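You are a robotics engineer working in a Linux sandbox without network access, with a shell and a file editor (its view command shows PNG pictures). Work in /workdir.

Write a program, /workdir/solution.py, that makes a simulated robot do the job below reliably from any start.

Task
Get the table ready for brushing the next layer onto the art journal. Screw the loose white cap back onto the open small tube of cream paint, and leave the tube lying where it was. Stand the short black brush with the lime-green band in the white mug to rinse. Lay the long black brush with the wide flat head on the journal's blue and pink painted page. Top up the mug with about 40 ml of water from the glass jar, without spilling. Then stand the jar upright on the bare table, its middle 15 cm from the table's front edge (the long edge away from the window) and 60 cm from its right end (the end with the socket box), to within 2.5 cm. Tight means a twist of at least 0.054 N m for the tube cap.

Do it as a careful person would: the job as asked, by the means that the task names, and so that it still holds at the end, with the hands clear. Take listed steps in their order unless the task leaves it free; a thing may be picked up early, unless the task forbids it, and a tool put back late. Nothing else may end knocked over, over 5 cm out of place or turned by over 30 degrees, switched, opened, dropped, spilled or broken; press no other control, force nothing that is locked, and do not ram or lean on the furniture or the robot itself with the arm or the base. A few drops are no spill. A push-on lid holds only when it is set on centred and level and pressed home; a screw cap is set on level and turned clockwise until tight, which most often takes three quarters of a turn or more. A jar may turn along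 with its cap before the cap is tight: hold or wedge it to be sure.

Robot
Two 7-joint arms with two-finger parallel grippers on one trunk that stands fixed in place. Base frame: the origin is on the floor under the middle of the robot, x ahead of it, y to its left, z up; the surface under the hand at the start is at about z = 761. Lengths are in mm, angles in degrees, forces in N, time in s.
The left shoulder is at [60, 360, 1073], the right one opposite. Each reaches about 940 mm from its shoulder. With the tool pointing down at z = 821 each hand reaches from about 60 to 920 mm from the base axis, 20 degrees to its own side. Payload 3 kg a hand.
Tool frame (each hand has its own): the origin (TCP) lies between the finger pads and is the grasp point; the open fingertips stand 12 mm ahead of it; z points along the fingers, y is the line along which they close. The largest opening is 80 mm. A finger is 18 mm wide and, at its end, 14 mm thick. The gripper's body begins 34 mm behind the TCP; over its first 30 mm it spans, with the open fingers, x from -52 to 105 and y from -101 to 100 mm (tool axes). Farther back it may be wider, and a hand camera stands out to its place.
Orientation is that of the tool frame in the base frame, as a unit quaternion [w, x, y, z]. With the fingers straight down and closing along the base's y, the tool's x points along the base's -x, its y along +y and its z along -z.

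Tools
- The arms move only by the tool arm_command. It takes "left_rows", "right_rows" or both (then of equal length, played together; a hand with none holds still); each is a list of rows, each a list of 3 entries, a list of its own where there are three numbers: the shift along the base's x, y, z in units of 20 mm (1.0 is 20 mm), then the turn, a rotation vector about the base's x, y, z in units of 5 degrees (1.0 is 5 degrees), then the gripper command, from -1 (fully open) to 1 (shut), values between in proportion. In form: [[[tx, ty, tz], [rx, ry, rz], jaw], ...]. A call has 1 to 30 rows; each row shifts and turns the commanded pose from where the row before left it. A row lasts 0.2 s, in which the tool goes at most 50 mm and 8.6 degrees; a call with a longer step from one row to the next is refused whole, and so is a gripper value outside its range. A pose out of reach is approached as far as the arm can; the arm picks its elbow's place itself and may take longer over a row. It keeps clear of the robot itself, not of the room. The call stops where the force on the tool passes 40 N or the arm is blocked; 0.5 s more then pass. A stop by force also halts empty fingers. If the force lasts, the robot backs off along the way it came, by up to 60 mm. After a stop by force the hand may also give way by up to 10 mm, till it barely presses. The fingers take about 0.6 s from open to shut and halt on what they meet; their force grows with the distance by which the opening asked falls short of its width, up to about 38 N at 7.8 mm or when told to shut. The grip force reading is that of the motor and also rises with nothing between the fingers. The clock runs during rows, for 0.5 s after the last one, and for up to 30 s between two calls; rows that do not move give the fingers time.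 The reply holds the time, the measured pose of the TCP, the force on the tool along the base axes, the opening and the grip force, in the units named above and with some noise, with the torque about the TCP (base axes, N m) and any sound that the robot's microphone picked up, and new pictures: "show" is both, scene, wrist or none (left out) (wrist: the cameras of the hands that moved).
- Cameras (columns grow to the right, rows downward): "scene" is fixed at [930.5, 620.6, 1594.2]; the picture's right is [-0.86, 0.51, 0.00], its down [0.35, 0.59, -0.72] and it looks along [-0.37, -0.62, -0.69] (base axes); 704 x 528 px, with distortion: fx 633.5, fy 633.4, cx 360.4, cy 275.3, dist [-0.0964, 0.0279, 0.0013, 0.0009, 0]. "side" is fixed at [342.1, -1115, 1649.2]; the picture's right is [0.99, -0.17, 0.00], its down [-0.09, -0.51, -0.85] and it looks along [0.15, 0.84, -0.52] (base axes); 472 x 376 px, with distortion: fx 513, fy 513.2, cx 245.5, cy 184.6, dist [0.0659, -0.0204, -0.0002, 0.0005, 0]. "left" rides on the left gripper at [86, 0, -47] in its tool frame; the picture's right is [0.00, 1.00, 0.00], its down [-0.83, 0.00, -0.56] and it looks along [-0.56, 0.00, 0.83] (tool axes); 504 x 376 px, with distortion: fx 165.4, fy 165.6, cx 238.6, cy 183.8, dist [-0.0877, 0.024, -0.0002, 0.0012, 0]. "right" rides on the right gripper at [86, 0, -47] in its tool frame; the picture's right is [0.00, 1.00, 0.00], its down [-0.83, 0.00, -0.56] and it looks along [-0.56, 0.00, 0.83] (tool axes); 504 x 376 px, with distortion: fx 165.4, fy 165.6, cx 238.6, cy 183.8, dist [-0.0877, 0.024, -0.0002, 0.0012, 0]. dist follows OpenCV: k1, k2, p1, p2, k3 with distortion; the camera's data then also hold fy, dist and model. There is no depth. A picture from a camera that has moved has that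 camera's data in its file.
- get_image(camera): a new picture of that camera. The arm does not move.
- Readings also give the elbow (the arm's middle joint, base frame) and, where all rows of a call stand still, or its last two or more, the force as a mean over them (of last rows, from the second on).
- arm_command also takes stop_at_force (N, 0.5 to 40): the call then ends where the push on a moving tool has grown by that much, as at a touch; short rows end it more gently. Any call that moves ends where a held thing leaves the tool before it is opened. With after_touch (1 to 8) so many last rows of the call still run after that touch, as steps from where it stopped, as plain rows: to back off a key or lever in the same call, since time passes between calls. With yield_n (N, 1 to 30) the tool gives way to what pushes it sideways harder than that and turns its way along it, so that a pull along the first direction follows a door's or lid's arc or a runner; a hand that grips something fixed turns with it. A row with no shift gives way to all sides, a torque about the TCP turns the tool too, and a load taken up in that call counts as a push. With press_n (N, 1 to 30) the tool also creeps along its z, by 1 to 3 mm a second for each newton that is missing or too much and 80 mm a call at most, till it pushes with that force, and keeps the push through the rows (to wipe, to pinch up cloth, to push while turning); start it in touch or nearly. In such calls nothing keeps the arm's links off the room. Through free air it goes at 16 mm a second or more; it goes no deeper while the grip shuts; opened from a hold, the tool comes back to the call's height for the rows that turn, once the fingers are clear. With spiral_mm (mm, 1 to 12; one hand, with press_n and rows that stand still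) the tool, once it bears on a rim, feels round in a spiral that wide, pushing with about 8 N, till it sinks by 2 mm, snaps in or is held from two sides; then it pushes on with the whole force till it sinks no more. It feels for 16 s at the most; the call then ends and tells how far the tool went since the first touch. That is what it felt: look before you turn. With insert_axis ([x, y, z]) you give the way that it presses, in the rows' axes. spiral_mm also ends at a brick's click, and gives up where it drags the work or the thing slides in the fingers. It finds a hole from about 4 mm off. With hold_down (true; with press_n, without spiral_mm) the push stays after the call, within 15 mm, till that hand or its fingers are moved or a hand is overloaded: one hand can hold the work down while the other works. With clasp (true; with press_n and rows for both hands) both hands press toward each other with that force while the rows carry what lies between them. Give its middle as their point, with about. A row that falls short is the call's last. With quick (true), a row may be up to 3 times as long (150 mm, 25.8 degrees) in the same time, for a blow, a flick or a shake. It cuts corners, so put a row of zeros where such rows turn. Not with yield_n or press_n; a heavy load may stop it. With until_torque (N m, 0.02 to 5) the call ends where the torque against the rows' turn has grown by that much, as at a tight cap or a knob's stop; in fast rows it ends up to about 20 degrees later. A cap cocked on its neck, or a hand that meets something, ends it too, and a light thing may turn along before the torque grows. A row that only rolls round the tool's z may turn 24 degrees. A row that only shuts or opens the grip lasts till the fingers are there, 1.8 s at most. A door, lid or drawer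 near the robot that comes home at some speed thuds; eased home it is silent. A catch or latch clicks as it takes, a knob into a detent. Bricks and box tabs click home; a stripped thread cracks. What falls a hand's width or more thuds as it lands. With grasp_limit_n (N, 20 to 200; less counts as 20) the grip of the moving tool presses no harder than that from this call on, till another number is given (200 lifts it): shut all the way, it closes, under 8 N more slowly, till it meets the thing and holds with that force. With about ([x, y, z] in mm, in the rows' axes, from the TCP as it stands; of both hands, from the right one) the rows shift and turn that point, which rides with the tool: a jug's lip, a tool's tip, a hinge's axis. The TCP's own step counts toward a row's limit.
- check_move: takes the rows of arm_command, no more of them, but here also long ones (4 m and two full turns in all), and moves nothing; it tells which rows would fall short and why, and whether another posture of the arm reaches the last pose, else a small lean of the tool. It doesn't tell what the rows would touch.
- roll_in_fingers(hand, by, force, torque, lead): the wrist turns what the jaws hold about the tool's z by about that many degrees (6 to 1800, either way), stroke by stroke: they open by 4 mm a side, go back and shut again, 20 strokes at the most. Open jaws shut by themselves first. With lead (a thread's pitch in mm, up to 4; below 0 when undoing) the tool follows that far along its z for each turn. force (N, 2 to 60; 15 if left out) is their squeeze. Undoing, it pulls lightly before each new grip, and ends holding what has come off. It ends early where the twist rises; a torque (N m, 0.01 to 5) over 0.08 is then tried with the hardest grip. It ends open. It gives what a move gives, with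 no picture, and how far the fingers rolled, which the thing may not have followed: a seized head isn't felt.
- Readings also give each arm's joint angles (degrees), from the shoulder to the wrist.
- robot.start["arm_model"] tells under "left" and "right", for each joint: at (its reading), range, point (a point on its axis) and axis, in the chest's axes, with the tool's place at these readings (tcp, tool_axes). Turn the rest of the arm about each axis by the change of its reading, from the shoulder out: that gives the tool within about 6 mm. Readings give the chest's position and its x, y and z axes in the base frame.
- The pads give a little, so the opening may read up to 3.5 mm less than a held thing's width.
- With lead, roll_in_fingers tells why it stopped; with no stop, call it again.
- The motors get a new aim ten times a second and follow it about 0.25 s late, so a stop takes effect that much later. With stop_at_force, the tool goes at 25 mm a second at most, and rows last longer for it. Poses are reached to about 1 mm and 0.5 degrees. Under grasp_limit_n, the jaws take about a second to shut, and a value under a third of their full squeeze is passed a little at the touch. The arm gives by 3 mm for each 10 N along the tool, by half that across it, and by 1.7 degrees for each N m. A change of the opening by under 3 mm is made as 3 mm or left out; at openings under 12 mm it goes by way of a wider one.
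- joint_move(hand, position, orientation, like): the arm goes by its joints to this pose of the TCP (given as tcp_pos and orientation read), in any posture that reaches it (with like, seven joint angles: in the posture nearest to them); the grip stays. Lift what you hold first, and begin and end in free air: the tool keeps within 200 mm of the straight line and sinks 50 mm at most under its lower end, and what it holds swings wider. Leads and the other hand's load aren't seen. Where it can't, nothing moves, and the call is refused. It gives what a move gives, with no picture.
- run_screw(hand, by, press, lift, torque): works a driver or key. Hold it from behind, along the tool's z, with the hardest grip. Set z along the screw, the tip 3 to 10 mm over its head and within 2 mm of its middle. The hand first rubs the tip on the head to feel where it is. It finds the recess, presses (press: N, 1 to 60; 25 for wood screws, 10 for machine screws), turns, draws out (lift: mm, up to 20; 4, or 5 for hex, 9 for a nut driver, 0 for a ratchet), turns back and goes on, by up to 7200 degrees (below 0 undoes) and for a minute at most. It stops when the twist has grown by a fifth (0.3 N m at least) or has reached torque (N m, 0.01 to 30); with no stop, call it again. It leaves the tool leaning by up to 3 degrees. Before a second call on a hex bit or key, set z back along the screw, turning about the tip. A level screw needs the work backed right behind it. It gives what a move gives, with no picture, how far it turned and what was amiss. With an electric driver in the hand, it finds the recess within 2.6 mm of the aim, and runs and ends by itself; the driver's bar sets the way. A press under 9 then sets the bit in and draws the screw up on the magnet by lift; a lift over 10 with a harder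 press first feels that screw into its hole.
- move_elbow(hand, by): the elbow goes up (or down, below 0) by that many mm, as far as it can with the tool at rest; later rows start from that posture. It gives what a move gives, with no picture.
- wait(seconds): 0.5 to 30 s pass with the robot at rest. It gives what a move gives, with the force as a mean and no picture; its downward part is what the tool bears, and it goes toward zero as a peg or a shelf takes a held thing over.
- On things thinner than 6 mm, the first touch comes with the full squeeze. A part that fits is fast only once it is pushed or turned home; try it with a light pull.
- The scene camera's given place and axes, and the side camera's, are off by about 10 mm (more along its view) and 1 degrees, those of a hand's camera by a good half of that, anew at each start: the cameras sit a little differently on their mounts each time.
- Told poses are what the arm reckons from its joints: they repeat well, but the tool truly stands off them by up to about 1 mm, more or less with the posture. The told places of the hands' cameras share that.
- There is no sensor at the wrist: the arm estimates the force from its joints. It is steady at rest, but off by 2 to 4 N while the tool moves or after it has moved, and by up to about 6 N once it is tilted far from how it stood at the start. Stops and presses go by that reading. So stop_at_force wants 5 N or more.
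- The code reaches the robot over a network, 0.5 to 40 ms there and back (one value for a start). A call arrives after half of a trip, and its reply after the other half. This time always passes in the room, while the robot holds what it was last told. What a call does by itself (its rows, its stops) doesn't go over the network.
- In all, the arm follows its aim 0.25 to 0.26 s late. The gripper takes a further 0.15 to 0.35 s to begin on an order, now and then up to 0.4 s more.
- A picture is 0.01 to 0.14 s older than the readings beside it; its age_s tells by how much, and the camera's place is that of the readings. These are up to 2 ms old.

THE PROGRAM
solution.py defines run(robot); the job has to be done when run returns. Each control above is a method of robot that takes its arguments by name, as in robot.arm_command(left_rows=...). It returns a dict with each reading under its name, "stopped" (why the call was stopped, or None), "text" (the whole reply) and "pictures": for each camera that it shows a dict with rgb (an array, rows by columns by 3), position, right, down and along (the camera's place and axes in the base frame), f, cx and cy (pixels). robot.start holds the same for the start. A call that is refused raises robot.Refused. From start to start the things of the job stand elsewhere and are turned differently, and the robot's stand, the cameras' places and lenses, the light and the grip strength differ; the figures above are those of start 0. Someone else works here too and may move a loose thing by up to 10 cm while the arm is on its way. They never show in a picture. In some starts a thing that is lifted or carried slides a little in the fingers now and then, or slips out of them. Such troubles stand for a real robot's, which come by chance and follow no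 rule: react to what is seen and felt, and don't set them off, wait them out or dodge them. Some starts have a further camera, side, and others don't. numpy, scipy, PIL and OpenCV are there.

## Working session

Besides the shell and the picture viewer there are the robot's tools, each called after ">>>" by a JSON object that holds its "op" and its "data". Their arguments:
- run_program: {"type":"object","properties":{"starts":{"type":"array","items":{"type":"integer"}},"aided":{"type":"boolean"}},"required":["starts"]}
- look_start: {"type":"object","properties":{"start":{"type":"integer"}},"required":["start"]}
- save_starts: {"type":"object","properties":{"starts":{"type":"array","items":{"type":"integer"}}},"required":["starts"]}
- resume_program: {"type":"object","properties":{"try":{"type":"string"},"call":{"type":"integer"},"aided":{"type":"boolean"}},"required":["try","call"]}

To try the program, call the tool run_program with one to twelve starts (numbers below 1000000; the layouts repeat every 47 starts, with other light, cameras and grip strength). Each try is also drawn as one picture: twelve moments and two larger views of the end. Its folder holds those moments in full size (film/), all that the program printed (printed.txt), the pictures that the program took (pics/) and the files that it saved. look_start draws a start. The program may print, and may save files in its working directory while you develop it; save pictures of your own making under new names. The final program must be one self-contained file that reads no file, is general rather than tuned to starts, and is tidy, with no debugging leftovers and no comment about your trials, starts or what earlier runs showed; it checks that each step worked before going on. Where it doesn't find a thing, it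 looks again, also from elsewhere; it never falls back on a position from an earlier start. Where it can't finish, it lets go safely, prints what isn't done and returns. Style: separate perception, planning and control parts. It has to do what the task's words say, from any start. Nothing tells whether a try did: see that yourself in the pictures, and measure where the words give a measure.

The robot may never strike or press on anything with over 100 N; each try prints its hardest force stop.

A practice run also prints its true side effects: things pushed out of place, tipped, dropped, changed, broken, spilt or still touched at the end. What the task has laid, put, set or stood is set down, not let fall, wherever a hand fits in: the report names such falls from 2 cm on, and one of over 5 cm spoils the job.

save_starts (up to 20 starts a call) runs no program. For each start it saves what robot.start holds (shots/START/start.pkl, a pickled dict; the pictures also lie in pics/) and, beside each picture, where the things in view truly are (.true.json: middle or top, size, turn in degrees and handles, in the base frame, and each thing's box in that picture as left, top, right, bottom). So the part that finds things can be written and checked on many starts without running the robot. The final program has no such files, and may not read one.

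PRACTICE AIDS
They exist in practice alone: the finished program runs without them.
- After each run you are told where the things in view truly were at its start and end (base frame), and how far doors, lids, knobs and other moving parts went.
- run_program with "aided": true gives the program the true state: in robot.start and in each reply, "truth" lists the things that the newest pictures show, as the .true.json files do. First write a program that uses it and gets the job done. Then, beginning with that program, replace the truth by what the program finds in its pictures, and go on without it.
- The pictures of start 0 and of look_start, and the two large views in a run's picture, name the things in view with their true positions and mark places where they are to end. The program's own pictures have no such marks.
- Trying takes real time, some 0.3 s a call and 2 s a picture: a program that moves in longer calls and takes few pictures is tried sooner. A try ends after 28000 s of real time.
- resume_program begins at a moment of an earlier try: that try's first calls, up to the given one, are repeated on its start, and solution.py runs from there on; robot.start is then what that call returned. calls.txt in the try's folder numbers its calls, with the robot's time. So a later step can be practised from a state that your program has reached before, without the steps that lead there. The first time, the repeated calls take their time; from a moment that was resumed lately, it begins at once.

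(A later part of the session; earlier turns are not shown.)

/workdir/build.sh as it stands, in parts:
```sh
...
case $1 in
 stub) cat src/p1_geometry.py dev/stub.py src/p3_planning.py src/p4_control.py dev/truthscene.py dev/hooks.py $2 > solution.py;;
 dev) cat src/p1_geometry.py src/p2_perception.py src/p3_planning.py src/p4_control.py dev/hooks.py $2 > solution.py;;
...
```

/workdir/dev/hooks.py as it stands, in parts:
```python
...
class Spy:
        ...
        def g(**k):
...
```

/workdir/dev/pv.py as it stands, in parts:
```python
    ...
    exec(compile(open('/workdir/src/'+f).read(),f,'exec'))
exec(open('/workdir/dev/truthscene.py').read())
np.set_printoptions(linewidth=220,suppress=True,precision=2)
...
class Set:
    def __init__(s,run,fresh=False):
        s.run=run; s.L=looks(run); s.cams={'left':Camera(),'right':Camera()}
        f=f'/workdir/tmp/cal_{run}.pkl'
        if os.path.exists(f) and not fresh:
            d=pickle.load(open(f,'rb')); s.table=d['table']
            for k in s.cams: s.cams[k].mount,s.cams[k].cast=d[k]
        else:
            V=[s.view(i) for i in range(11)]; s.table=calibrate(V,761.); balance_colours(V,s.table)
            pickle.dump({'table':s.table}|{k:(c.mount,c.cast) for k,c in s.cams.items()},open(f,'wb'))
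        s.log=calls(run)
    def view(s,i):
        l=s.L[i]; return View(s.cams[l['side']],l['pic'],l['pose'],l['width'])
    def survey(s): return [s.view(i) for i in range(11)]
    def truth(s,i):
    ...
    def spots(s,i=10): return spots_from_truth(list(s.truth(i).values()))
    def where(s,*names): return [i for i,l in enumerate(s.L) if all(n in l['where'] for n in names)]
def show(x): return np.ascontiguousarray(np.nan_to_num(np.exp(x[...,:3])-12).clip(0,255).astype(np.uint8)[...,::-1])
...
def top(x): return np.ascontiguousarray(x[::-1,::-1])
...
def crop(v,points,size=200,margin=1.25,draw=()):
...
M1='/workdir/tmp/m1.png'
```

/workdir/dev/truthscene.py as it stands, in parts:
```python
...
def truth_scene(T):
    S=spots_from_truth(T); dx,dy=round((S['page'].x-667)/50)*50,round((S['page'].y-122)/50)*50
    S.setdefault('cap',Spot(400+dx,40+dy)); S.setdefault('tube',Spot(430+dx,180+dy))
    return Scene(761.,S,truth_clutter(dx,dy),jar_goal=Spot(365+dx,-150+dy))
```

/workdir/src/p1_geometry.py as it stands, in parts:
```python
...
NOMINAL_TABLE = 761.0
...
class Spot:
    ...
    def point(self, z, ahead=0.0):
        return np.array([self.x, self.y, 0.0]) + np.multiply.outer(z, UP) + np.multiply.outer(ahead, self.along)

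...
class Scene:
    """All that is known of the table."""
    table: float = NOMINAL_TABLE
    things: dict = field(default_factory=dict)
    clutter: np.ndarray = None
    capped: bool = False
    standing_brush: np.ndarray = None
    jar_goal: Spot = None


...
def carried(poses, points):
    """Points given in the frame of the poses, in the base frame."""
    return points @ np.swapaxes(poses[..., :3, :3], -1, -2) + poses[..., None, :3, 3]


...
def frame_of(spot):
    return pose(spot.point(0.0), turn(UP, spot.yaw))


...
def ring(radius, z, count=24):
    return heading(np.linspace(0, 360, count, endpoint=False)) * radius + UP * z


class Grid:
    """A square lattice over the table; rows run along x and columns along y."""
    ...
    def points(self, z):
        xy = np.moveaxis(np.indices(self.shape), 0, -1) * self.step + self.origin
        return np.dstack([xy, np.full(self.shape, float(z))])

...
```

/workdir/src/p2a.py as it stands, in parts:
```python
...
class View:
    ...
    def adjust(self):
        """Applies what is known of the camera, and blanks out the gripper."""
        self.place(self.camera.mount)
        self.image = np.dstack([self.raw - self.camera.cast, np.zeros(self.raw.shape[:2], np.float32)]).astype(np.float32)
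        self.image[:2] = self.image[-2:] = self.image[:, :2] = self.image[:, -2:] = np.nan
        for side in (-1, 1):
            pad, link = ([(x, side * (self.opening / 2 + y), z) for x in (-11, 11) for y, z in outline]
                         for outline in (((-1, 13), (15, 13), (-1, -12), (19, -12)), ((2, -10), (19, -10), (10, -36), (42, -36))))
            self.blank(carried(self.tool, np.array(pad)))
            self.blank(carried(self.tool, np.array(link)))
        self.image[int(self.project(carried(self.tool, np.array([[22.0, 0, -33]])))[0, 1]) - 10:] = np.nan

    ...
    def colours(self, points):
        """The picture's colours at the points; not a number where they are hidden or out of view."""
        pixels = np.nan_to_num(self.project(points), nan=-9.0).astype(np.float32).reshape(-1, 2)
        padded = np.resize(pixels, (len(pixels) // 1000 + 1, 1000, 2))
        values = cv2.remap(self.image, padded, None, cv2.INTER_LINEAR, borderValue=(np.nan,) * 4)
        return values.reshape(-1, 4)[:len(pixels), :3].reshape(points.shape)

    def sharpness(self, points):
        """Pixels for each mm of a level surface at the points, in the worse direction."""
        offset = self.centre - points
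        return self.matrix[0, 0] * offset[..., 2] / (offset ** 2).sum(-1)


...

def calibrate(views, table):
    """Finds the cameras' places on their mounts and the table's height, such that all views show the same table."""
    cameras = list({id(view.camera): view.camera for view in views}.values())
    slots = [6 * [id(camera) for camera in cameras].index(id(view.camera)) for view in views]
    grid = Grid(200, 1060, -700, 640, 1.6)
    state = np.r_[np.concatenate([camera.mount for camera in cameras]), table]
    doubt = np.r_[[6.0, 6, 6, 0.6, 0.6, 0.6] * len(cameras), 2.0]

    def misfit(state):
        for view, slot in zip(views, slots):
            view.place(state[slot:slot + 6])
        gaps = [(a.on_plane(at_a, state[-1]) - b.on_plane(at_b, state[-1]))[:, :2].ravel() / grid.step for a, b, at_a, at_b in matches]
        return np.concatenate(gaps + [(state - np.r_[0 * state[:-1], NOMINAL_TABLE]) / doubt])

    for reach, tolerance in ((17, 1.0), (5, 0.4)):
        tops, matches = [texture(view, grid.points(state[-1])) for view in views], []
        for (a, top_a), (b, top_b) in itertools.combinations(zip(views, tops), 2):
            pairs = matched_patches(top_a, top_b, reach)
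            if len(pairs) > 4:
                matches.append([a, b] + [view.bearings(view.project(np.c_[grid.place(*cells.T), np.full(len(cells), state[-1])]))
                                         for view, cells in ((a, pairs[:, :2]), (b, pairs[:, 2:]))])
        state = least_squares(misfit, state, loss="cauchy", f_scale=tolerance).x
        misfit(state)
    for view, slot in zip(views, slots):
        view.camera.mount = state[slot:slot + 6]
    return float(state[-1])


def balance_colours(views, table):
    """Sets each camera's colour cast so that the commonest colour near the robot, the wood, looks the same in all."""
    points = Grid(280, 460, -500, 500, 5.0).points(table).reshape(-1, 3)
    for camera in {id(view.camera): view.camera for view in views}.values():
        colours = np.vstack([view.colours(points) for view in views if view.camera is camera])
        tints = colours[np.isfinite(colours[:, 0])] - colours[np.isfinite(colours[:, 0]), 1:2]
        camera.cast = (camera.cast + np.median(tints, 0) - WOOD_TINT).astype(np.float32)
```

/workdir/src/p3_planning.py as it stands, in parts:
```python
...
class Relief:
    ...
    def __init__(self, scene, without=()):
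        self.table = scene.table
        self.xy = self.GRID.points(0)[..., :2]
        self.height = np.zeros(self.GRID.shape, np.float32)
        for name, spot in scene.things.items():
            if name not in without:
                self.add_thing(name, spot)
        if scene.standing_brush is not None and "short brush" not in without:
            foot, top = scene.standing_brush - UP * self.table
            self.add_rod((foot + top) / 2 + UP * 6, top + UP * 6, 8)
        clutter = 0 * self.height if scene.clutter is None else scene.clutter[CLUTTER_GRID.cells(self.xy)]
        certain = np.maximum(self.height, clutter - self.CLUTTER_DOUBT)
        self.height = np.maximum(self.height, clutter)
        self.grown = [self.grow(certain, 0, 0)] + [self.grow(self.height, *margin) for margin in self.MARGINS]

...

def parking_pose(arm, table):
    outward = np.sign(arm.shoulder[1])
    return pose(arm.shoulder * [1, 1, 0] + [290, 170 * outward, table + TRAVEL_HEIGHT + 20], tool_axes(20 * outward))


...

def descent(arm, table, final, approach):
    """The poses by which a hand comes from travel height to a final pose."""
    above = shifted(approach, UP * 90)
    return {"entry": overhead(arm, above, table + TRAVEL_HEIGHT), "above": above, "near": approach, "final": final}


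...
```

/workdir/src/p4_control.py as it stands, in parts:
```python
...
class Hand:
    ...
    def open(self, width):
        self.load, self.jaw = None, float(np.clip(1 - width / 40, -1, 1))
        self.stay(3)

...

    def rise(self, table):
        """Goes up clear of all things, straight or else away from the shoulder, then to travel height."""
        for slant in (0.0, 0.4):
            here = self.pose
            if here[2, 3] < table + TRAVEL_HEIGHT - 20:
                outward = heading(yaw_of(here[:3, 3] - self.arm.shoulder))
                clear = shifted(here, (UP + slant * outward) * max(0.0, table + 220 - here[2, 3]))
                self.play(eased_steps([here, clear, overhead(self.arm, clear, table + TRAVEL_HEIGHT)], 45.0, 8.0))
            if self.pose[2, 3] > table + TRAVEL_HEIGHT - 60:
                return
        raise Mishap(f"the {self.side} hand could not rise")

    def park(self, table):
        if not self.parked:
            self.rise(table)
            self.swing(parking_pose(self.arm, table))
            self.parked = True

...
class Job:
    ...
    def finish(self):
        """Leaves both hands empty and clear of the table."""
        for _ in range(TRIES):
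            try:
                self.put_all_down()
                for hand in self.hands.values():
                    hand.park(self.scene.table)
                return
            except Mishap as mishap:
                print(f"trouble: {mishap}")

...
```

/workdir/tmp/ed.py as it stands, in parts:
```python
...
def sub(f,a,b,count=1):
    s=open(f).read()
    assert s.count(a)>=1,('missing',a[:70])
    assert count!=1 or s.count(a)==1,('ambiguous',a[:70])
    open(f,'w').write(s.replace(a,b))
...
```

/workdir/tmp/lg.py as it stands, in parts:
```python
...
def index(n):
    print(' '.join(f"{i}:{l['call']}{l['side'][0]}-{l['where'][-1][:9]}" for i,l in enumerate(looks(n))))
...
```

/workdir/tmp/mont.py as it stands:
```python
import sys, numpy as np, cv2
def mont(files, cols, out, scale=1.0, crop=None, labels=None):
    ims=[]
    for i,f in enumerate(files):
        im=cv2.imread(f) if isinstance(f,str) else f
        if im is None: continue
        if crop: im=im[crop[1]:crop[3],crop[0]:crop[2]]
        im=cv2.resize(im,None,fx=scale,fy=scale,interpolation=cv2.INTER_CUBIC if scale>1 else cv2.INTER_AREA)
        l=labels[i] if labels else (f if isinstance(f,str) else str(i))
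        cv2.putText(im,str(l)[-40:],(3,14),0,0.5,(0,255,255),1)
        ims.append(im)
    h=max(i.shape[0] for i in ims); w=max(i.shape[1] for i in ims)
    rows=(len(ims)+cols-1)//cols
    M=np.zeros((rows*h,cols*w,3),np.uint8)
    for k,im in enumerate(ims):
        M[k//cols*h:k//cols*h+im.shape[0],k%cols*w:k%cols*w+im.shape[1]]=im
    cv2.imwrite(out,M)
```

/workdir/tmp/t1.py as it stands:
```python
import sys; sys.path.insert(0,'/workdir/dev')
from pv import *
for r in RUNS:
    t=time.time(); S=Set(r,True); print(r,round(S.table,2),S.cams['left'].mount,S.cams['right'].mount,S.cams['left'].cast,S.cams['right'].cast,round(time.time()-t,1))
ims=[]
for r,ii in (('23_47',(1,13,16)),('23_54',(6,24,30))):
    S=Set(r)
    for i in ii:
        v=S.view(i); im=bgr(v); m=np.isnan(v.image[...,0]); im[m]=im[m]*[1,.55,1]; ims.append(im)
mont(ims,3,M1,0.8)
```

View /workdir/tmp/m1.png

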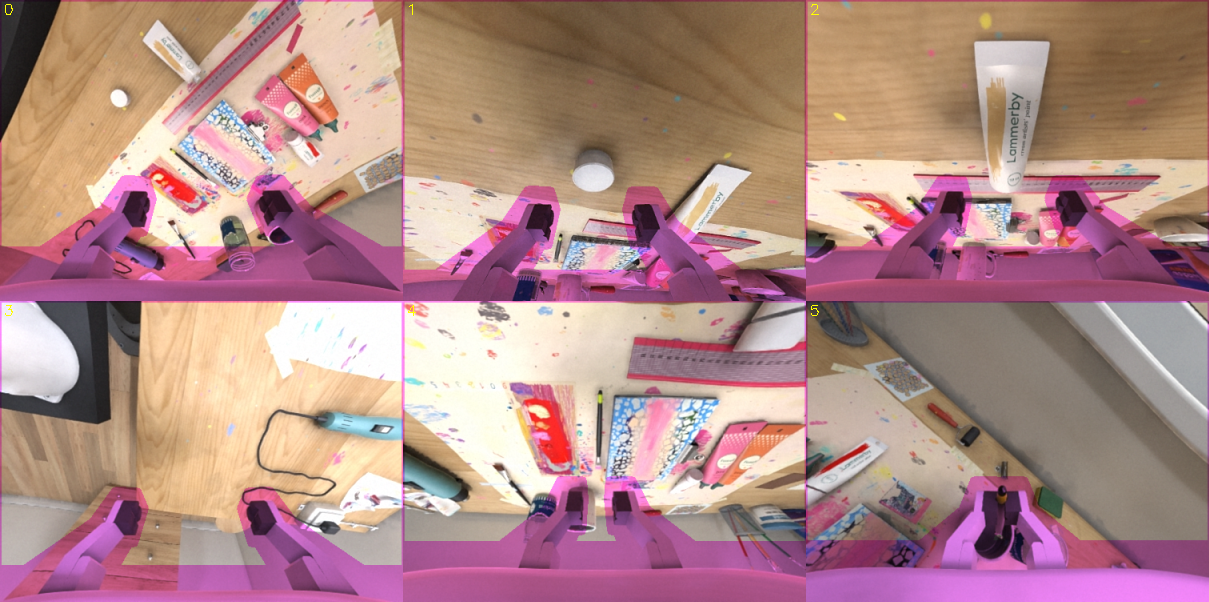

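```bash
cd /workdir; cp -r src tmp/src_bak1; python - <<'EOF'
import re,sys
sys.path.insert(0,'tmp')
from ed import *
for f in (G,P,C,'dev/stub.py','dev/truthscene.py','tmp/plantest.py'):
    s=open(f).read()
    s=s.replace('        self.table = scene.table\n','').replace('    table: float = NOMINAL_TABLE\n','')
    s=s.replace('self.scene.table','TABLE').replace('scene.table','TABLE').replace('self.table','TABLE').replace('NOMINAL_TABLE','TABLE').replace('Scene(761.,','Scene(')
    if f in(P,C):
        s=s.replace('def parking_pose(arm, table)','def parking_pose(arm)').replace('def descent(arm, table, ','def descent(arm, ').replace('descent(arm, TABLE, ','descent(arm, ')
        s=s.replace('parking_pose(self.arm, TABLE)','parking_pose(self.arm)').replace('parking_pose(self.arm, table)','parking_pose(self.arm)')
        s=s.replace('def rise(self, table)','def rise(self)').replace('def park(self, table)','def park(self)').replace('.rise(TABLE)','.rise()').replace('.rise(table)','.rise()').replace('.park(TABLE)','.park()')
        s=re.sub(r'\btable \+','TABLE +',s)
    open(f,'w').write(s)
A='src/p2a.py'
sub(A,'def calibrate(views, table):\n    """Finds the cameras\' places on their mounts and the table\'s height, such that all views show the same table."""','def calibrate(views):\n    """Finds how the cameras sit on their mounts, such that all views show the same table."""')
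sub(A,'state = np.r_[np.concatenate([camera.mount for camera in cameras]), table]','state = np.concatenate([camera.mount for camera in cameras])')
sub(A,'np.r_[[6.0, 6, 6, 0.6, 0.6, 0.6] * len(cameras), 2.0]','np.array([6.0, 6, 6, 0.6, 0.6, 0.6] * len(cameras))')
sub(A,'(state - np.r_[0 * state[:-1], NOMINAL_TABLE]) / doubt','state / doubt')
sub(A,'    return float(state[-1])\n','        view.adjust()\n')
sub(A,'state[-1]','TABLE',9)
sub(A,'def balance_colours(views, table)','def balance_colours(views)'); sub(A,'.points(table)','.points(TABLE)')
sub(A,'[[22.0, 0, -33]])))[0, 1]) - 10:]','[[14.0, 0, -33]])))[0, 1]) - 8:]')
sub('dev/pv.py','s.table=calibrate(V,761.); balance_colours(V,s.table)','calibrate(V); balance_colours(V); s.table=761')
EOF
grep -n "\btable\b" src/p3_planning.py src/p4_control.py | grep -v '"""' | head; ./build.sh stub; sed -i 's/round(S.table,2),//' tmp/t1.py; sed -i '/^ims=/,$d' tmp/t1.py; cat >> tmp/t1.py <<'EOF'
S=Set('23_47'); V=S.survey(); g=Grid(180,1100,-800,640,1.3); P=g.points(TABLE)
C=np.array([np.where((v.sharpness(P)>.13)[...,None],v.colours(P),np.nan) for v in V])
warnings.simplefilter('ignore'); cv2.imwrite(M1,top(show(np.nanmedian(C,0))))
EOF
python tmp/t1.py
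```

```text
src/p3_planning.py:238:def entries(table, index):
src/p3_planning.py:239:    return {name: column[index] for name, column in table.items()}
1497 solution.py
15_5 [ 0.83 -7.43  1.41 -0.12 -0.69 -0.02] [ 6.84 -1.87 -3.56 -0.48  0.05  0.34] [ 0.05  0.   -0.01] [0.02 0.   0.  ] 6.6
17_11 [-3.62 -1.64 -7.95 -0.11  0.35 -0.62] [-0.83 -1.72  7.5   0.06 -0.05 -0.5 ] [ 0.02  0.   -0.01] [ 0.02  0.   -0.03] 6.4
17_16 [ 0.51 -4.77 -5.38  0.34  0.09  0.06] [-3.85  3.63  1.82  0.08 -0.03 -0.19] [-0.01  0.    0.01] [-0.04  0.    0.03] 7.4
17_30 [ 1.68 -2.89 -2.83 -0.42  0.04 -0.55] [ 8.76 -2.24  1.63 -0.14  0.31 -0.1 ] [0.01 0.   0.01] [ 0.  0. -0.] 7.2
23_47 [-8.06  3.91  6.22  0.11 -0.33  0.06] [ 1.97 -4.06  8.52  0.23  0.02 -0.14] [0.02 0.   0.02] [-0.01  0.    0.04] 7.6
23_49 [-0.8   7.02  6.17  0.12 -0.04  0.39] [ 5.22 -0.98 -7.09  0.43  0.23 -0.01] [-0.12  0.    0.09] [-0.02  0.    0.02] 7.4
23_54 [-1.38  3.92  0.46 -0.06 -0.09 -0.02] [-2.18 -4.16  3.08 -0.21  0.35 -0.27] [-0.01  0.    0.04] [-0.01  0.    0.06] 6.8
23_56 [ 2.69  0.82  0.23  0.01 -0.17  0.53] [ 0.81  4.84 -2.51 -0.27  0.47  0.62] [-0.04  0.    0.04] [-0.02  0.    0.02] 7.6
23_60 [ 2.57 -0.3   3.04  0.16  0.16  0.17] [-3.53  1.12 -2.47  0.56 -0.24 -0.06] [-0.03  0.    0.04] [0.01 0.   0.03] 7.8
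23_66 [ 4.05  3.17  3.95  0.54 -0.34  0.23] [-9.93 -2.57  6.53 -0.38 -0.21  0.04] [-0.  0.  0.] [ 0.02  0.   -0.  ] 7.5
```

View /workdir/tmp/m1.png

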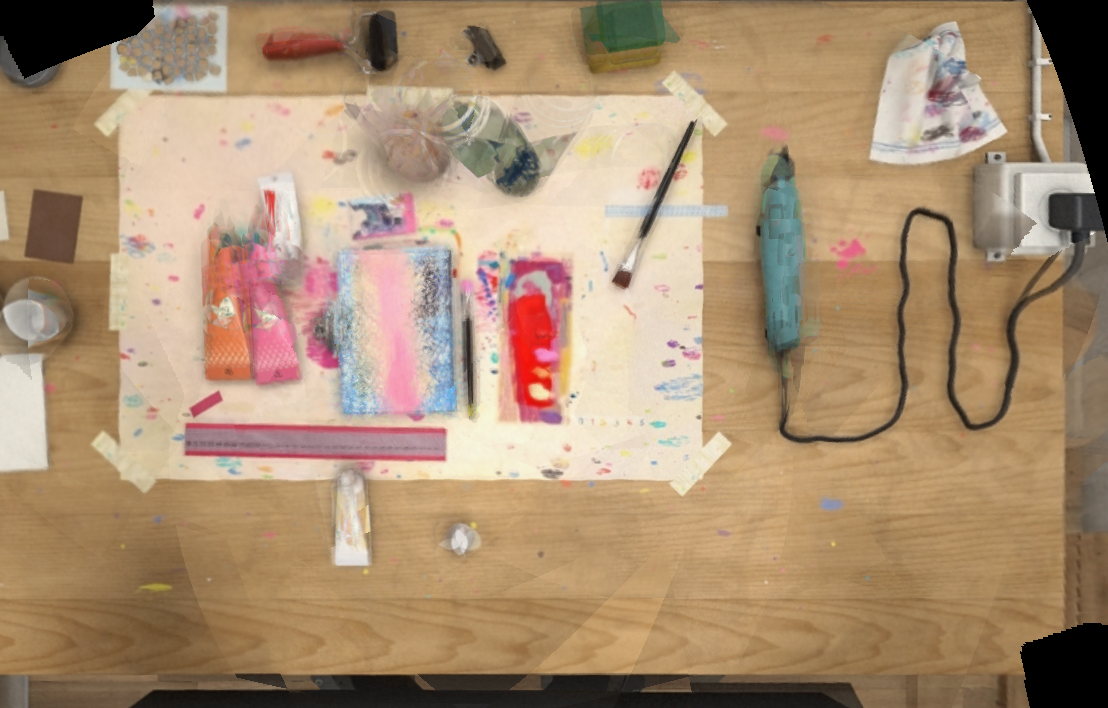

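```bash
cd /workdir; cat > tmp/t2.py <<'EOF'
import sys; sys.path.insert(0,'/workdir/dev')
from pv import *
ims=[]
for r in ('23_47','23_54','23_49','17_16'):
    S=Set(r); sp=S.spots()
    for name,R,H in (('mug',60,97),('jar',36,128)):
        pts=np.vstack([ring(R,0),ring(R,H)])+sp[name].point(TABLE); V=S.survey()
        sc=[np.isfinite(v.colours(pts)[:,0]).mean()*v.sharpness(sp[name].point(TABLE+50)) for v in V]
        for i in np.argsort(sc)[::-1][:4]: ims.append(crop(V[i],pts,180,1.1))
mont(ims,8,M1,1,None,['']*len(ims))
EOF
python tmp/t2.py
```

```text
(no output)
```

View /workdir/tmp/m1.png

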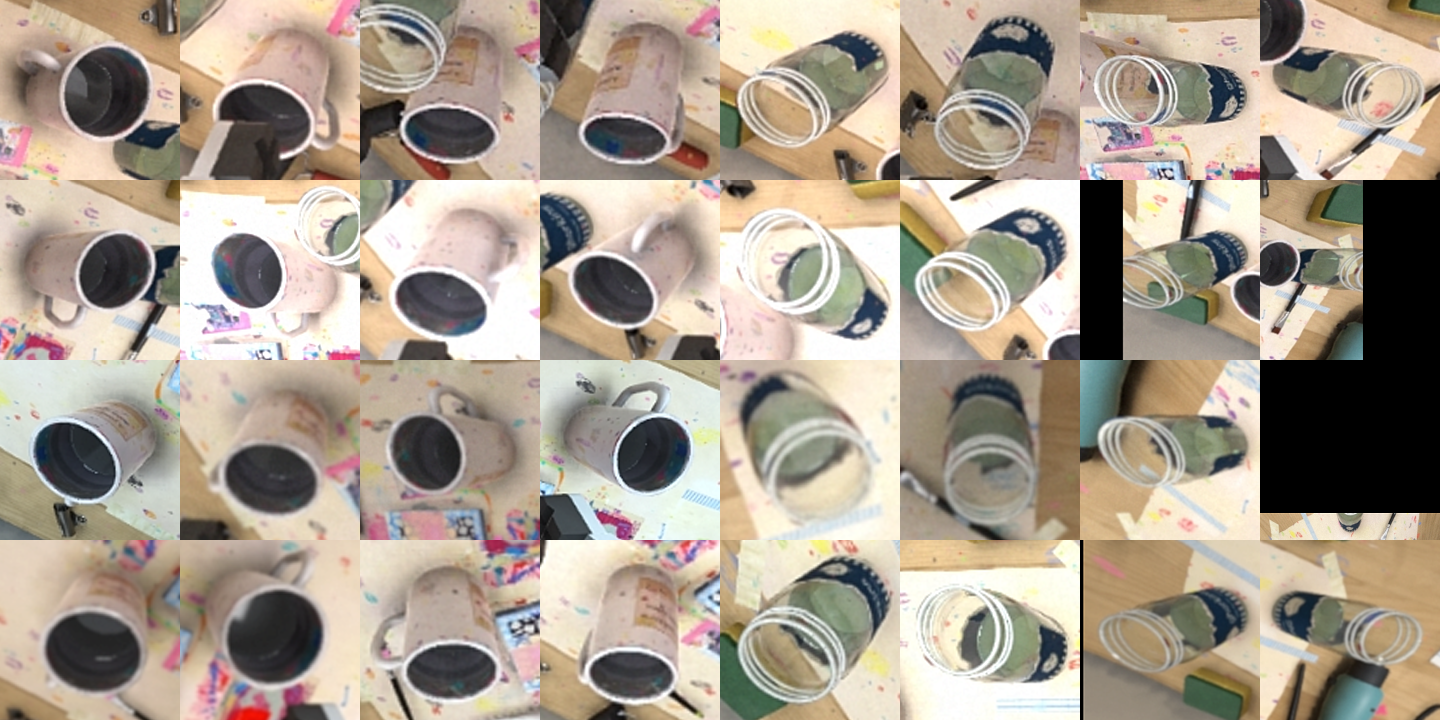

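```bash
cd /workdir; cat > tmp/t3.py <<'EOF'
import sys; sys.path.insert(0,'/workdir/dev')
from pv import *
rows=[]
def strip(v,sp,z,half,w=16,k=5):
    s,t=np.meshgrid(np.arange(-130,130,1/k),np.arange(-w,w,1/k)); P=carried(frame_of(sp),np.stack([s,-t,0*s+TABLE+z],-1).reshape(-1,3)).reshape(s.shape+(3,))
    im=show(v.colours(P))
    for x in range(-120,121,10): cv2.line(im,((x+130)*k,0),((x+130)*k,12 if x%50==0 else 5),(0,0,255),1)
    cv2.line(im,(0,w*k),(25,w*k),(0,0,255),1); cv2.line(im,(1275,w*k),(1300,w*k),(0,0,255),1)
    return im
for r in ('23_47','23_60'):
    S=Set(r); index(r) if r=='23_47' else 0
    for name,z,w,key in (('short brush',3.5,10,'stand_short_brush'),('long brush',5,13,'lay_long_brush'),('tube',12,30,'cap_tube')):
        ii=[i for i in S.where(key,'close_in') if name in S.L[i]['things']]; i=ii[-2] if name!='tube' else ii[4]
        ii=[i for i in ii if 'fetch' in S.L[i]['where'] or 'fetch_brush' in S.L[i]['where']]
        i=ii[1] if name!='tube' else ii[4]
        rows.append(strip(S.view(i),S.spots(i)[name],z,0,w))
        if r=='23_47': print(S.truth(i)[{'tube':'small cream paint tube','short brush':'lime-banded brush','long brush':'wide flat brush'}[name]])
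cv2.imwrite(M1,np.vstack(rows))
EOF
python tmp/t3.py
```

```text
0:6l-look_arou 1:9l-look_arou 2:12l-look_arou 3:15l-look_arou 4:20l-look_arou 5:27r-look_arou 6:30r-look_arou 7:33r-look_arou 8:36r-look_arou 9:39r-look_arou 10:44r-look_arou 11:49r-close_in 12:52r-close_in 13:55r-close_in 14:65l-close_in 15:68l-close_in 16:71l-close_in 17:80l-cap_tube 18:84r-set_cap_o 19:87r-set_cap_o 20:90r-set_cap_o 21:98r-screw_on 22:109l-put_tube_ 23:114l-close_in 24:117l-close_in 25:120l-close_in 26:131l-close_in 27:134l-close_in 28:141l-stand_sho 29:144l-stand_sho 30:150r-close_in 31:153r-close_in 32:156r-close_in 33:164r-close_in 34:167r-close_in 35:170r-close_in 36:178r-lay_brush 37:188l-lay_long_ 38:194r-close_in 39:197r-close_in 40:200r-close_in 41:208r-pour_and_ 42:211r-pour_and_ 43:214r-pour 44:217r-pour 45:220r-pour 46:224r-pour_and_ 47:228r-put_jar_a 48:235r-put_jar_a 49:238r-put_jar_a
{'name': 'lime-banded brush', 'centre': [638.0, 29.0, 766.0], 'size': [163.0, 12.0, 10.0], 'yaw': 1.0, 'tilt': 1, 'foot_top_z': [760.0, 772.0]}
{'name': 'wide flat brush', 'centre': [841.0, -218.0, 767.0], 'size': [214.0, 19.0, 12.0], 'yaw': 156.0, 'tilt': 1, 'foot_top_z': [760.0, 774.0]}
{'name': 'small cream paint tube', 'centre': [430.0, 180.0, 772.0], 'size': [46.0, 35.0, 132.0], 'yaw': -90.0, 'tilt': 82, 'foot_top_z': [746.0, 798.0]}
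```

View /workdir/tmp/m1.png

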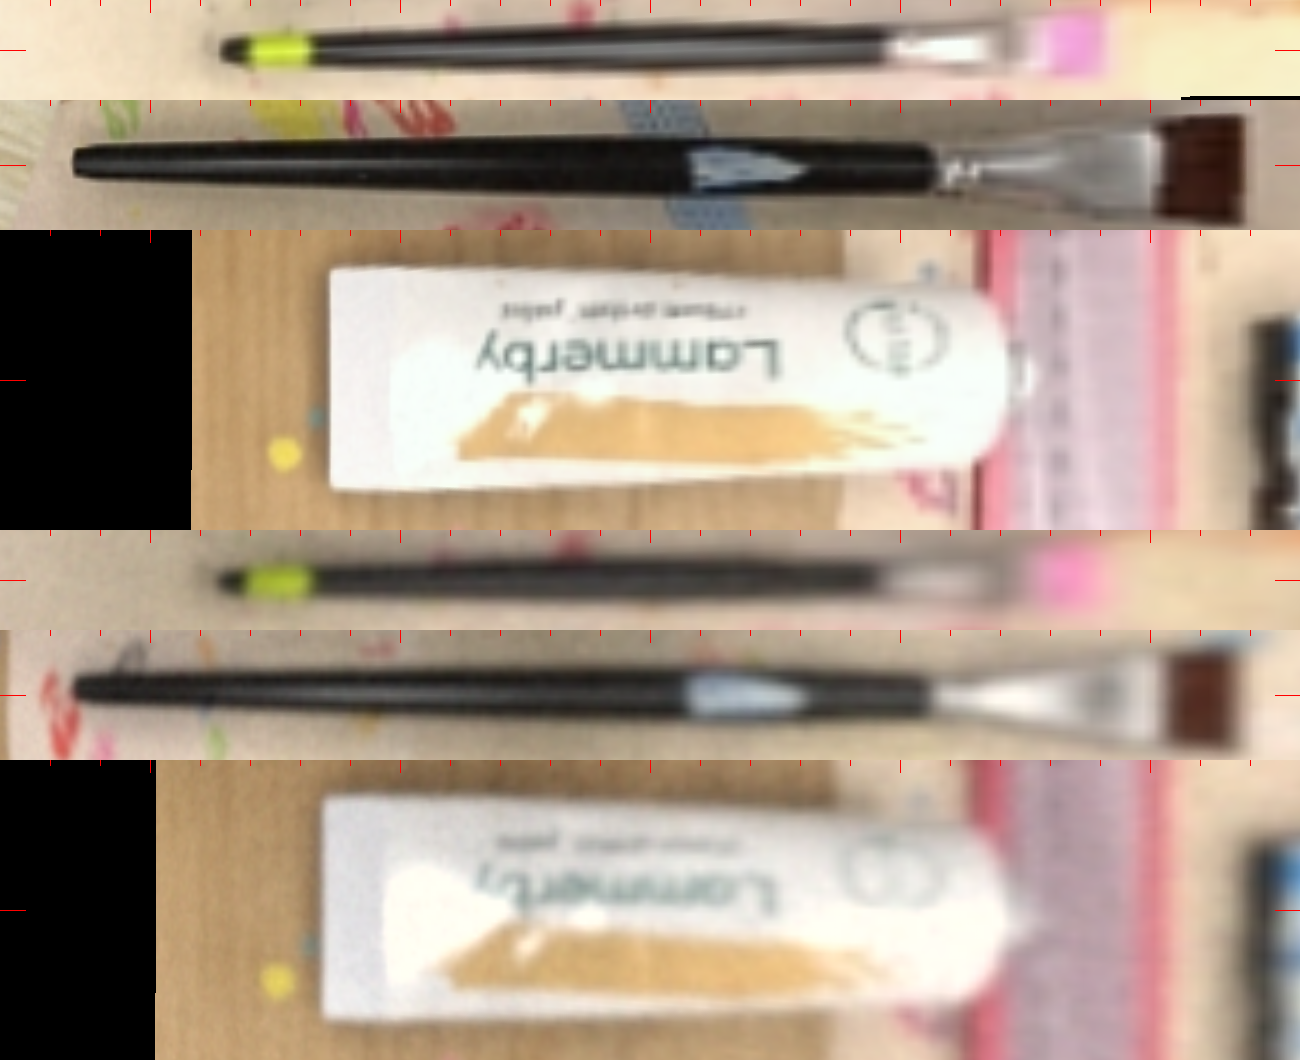

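```bash
cd /workdir; cat > tmp/t4.py <<'EOF'
import sys; sys.path.insert(0,'/workdir/dev')
from pv import *
ims=[]
for r in ('23_47','23_56','23_54'):
    S=Set(r); ii=S.where('set_cap_on_neck')[:3]; l=S.L[ii[0]]
    neck=carried(l['poses']['left'],np.array([[18-66,0,1.2]]))[0]
    for i in ii:
        v=S.view(i); ims.append(crop(v,np.vstack([ring(30,-25),ring(30,25)])+neck,290,1.0,[([neck],(0,0,255)),(ring(17.5,-16,12)+neck,(255,0,0))]))
    i=ii[0]-1; v=S.view(i); ims.append(crop(v,neck+np.array([[0,0,10],[0,0,-135.]]),290,1.1,[([neck],(0,0,255))]))
    i=S.where('put_tube_home')[0]; sp=S.spots(i)['tube']; ims.append(crop(S.view(i),sp.point(TABLE+10,np.array([-80,90.])),290,1.1))
mont(ims,5,M1,1,None,['']*len(ims))
EOF
python tmp/t4.py
```

```text
(no output)
```

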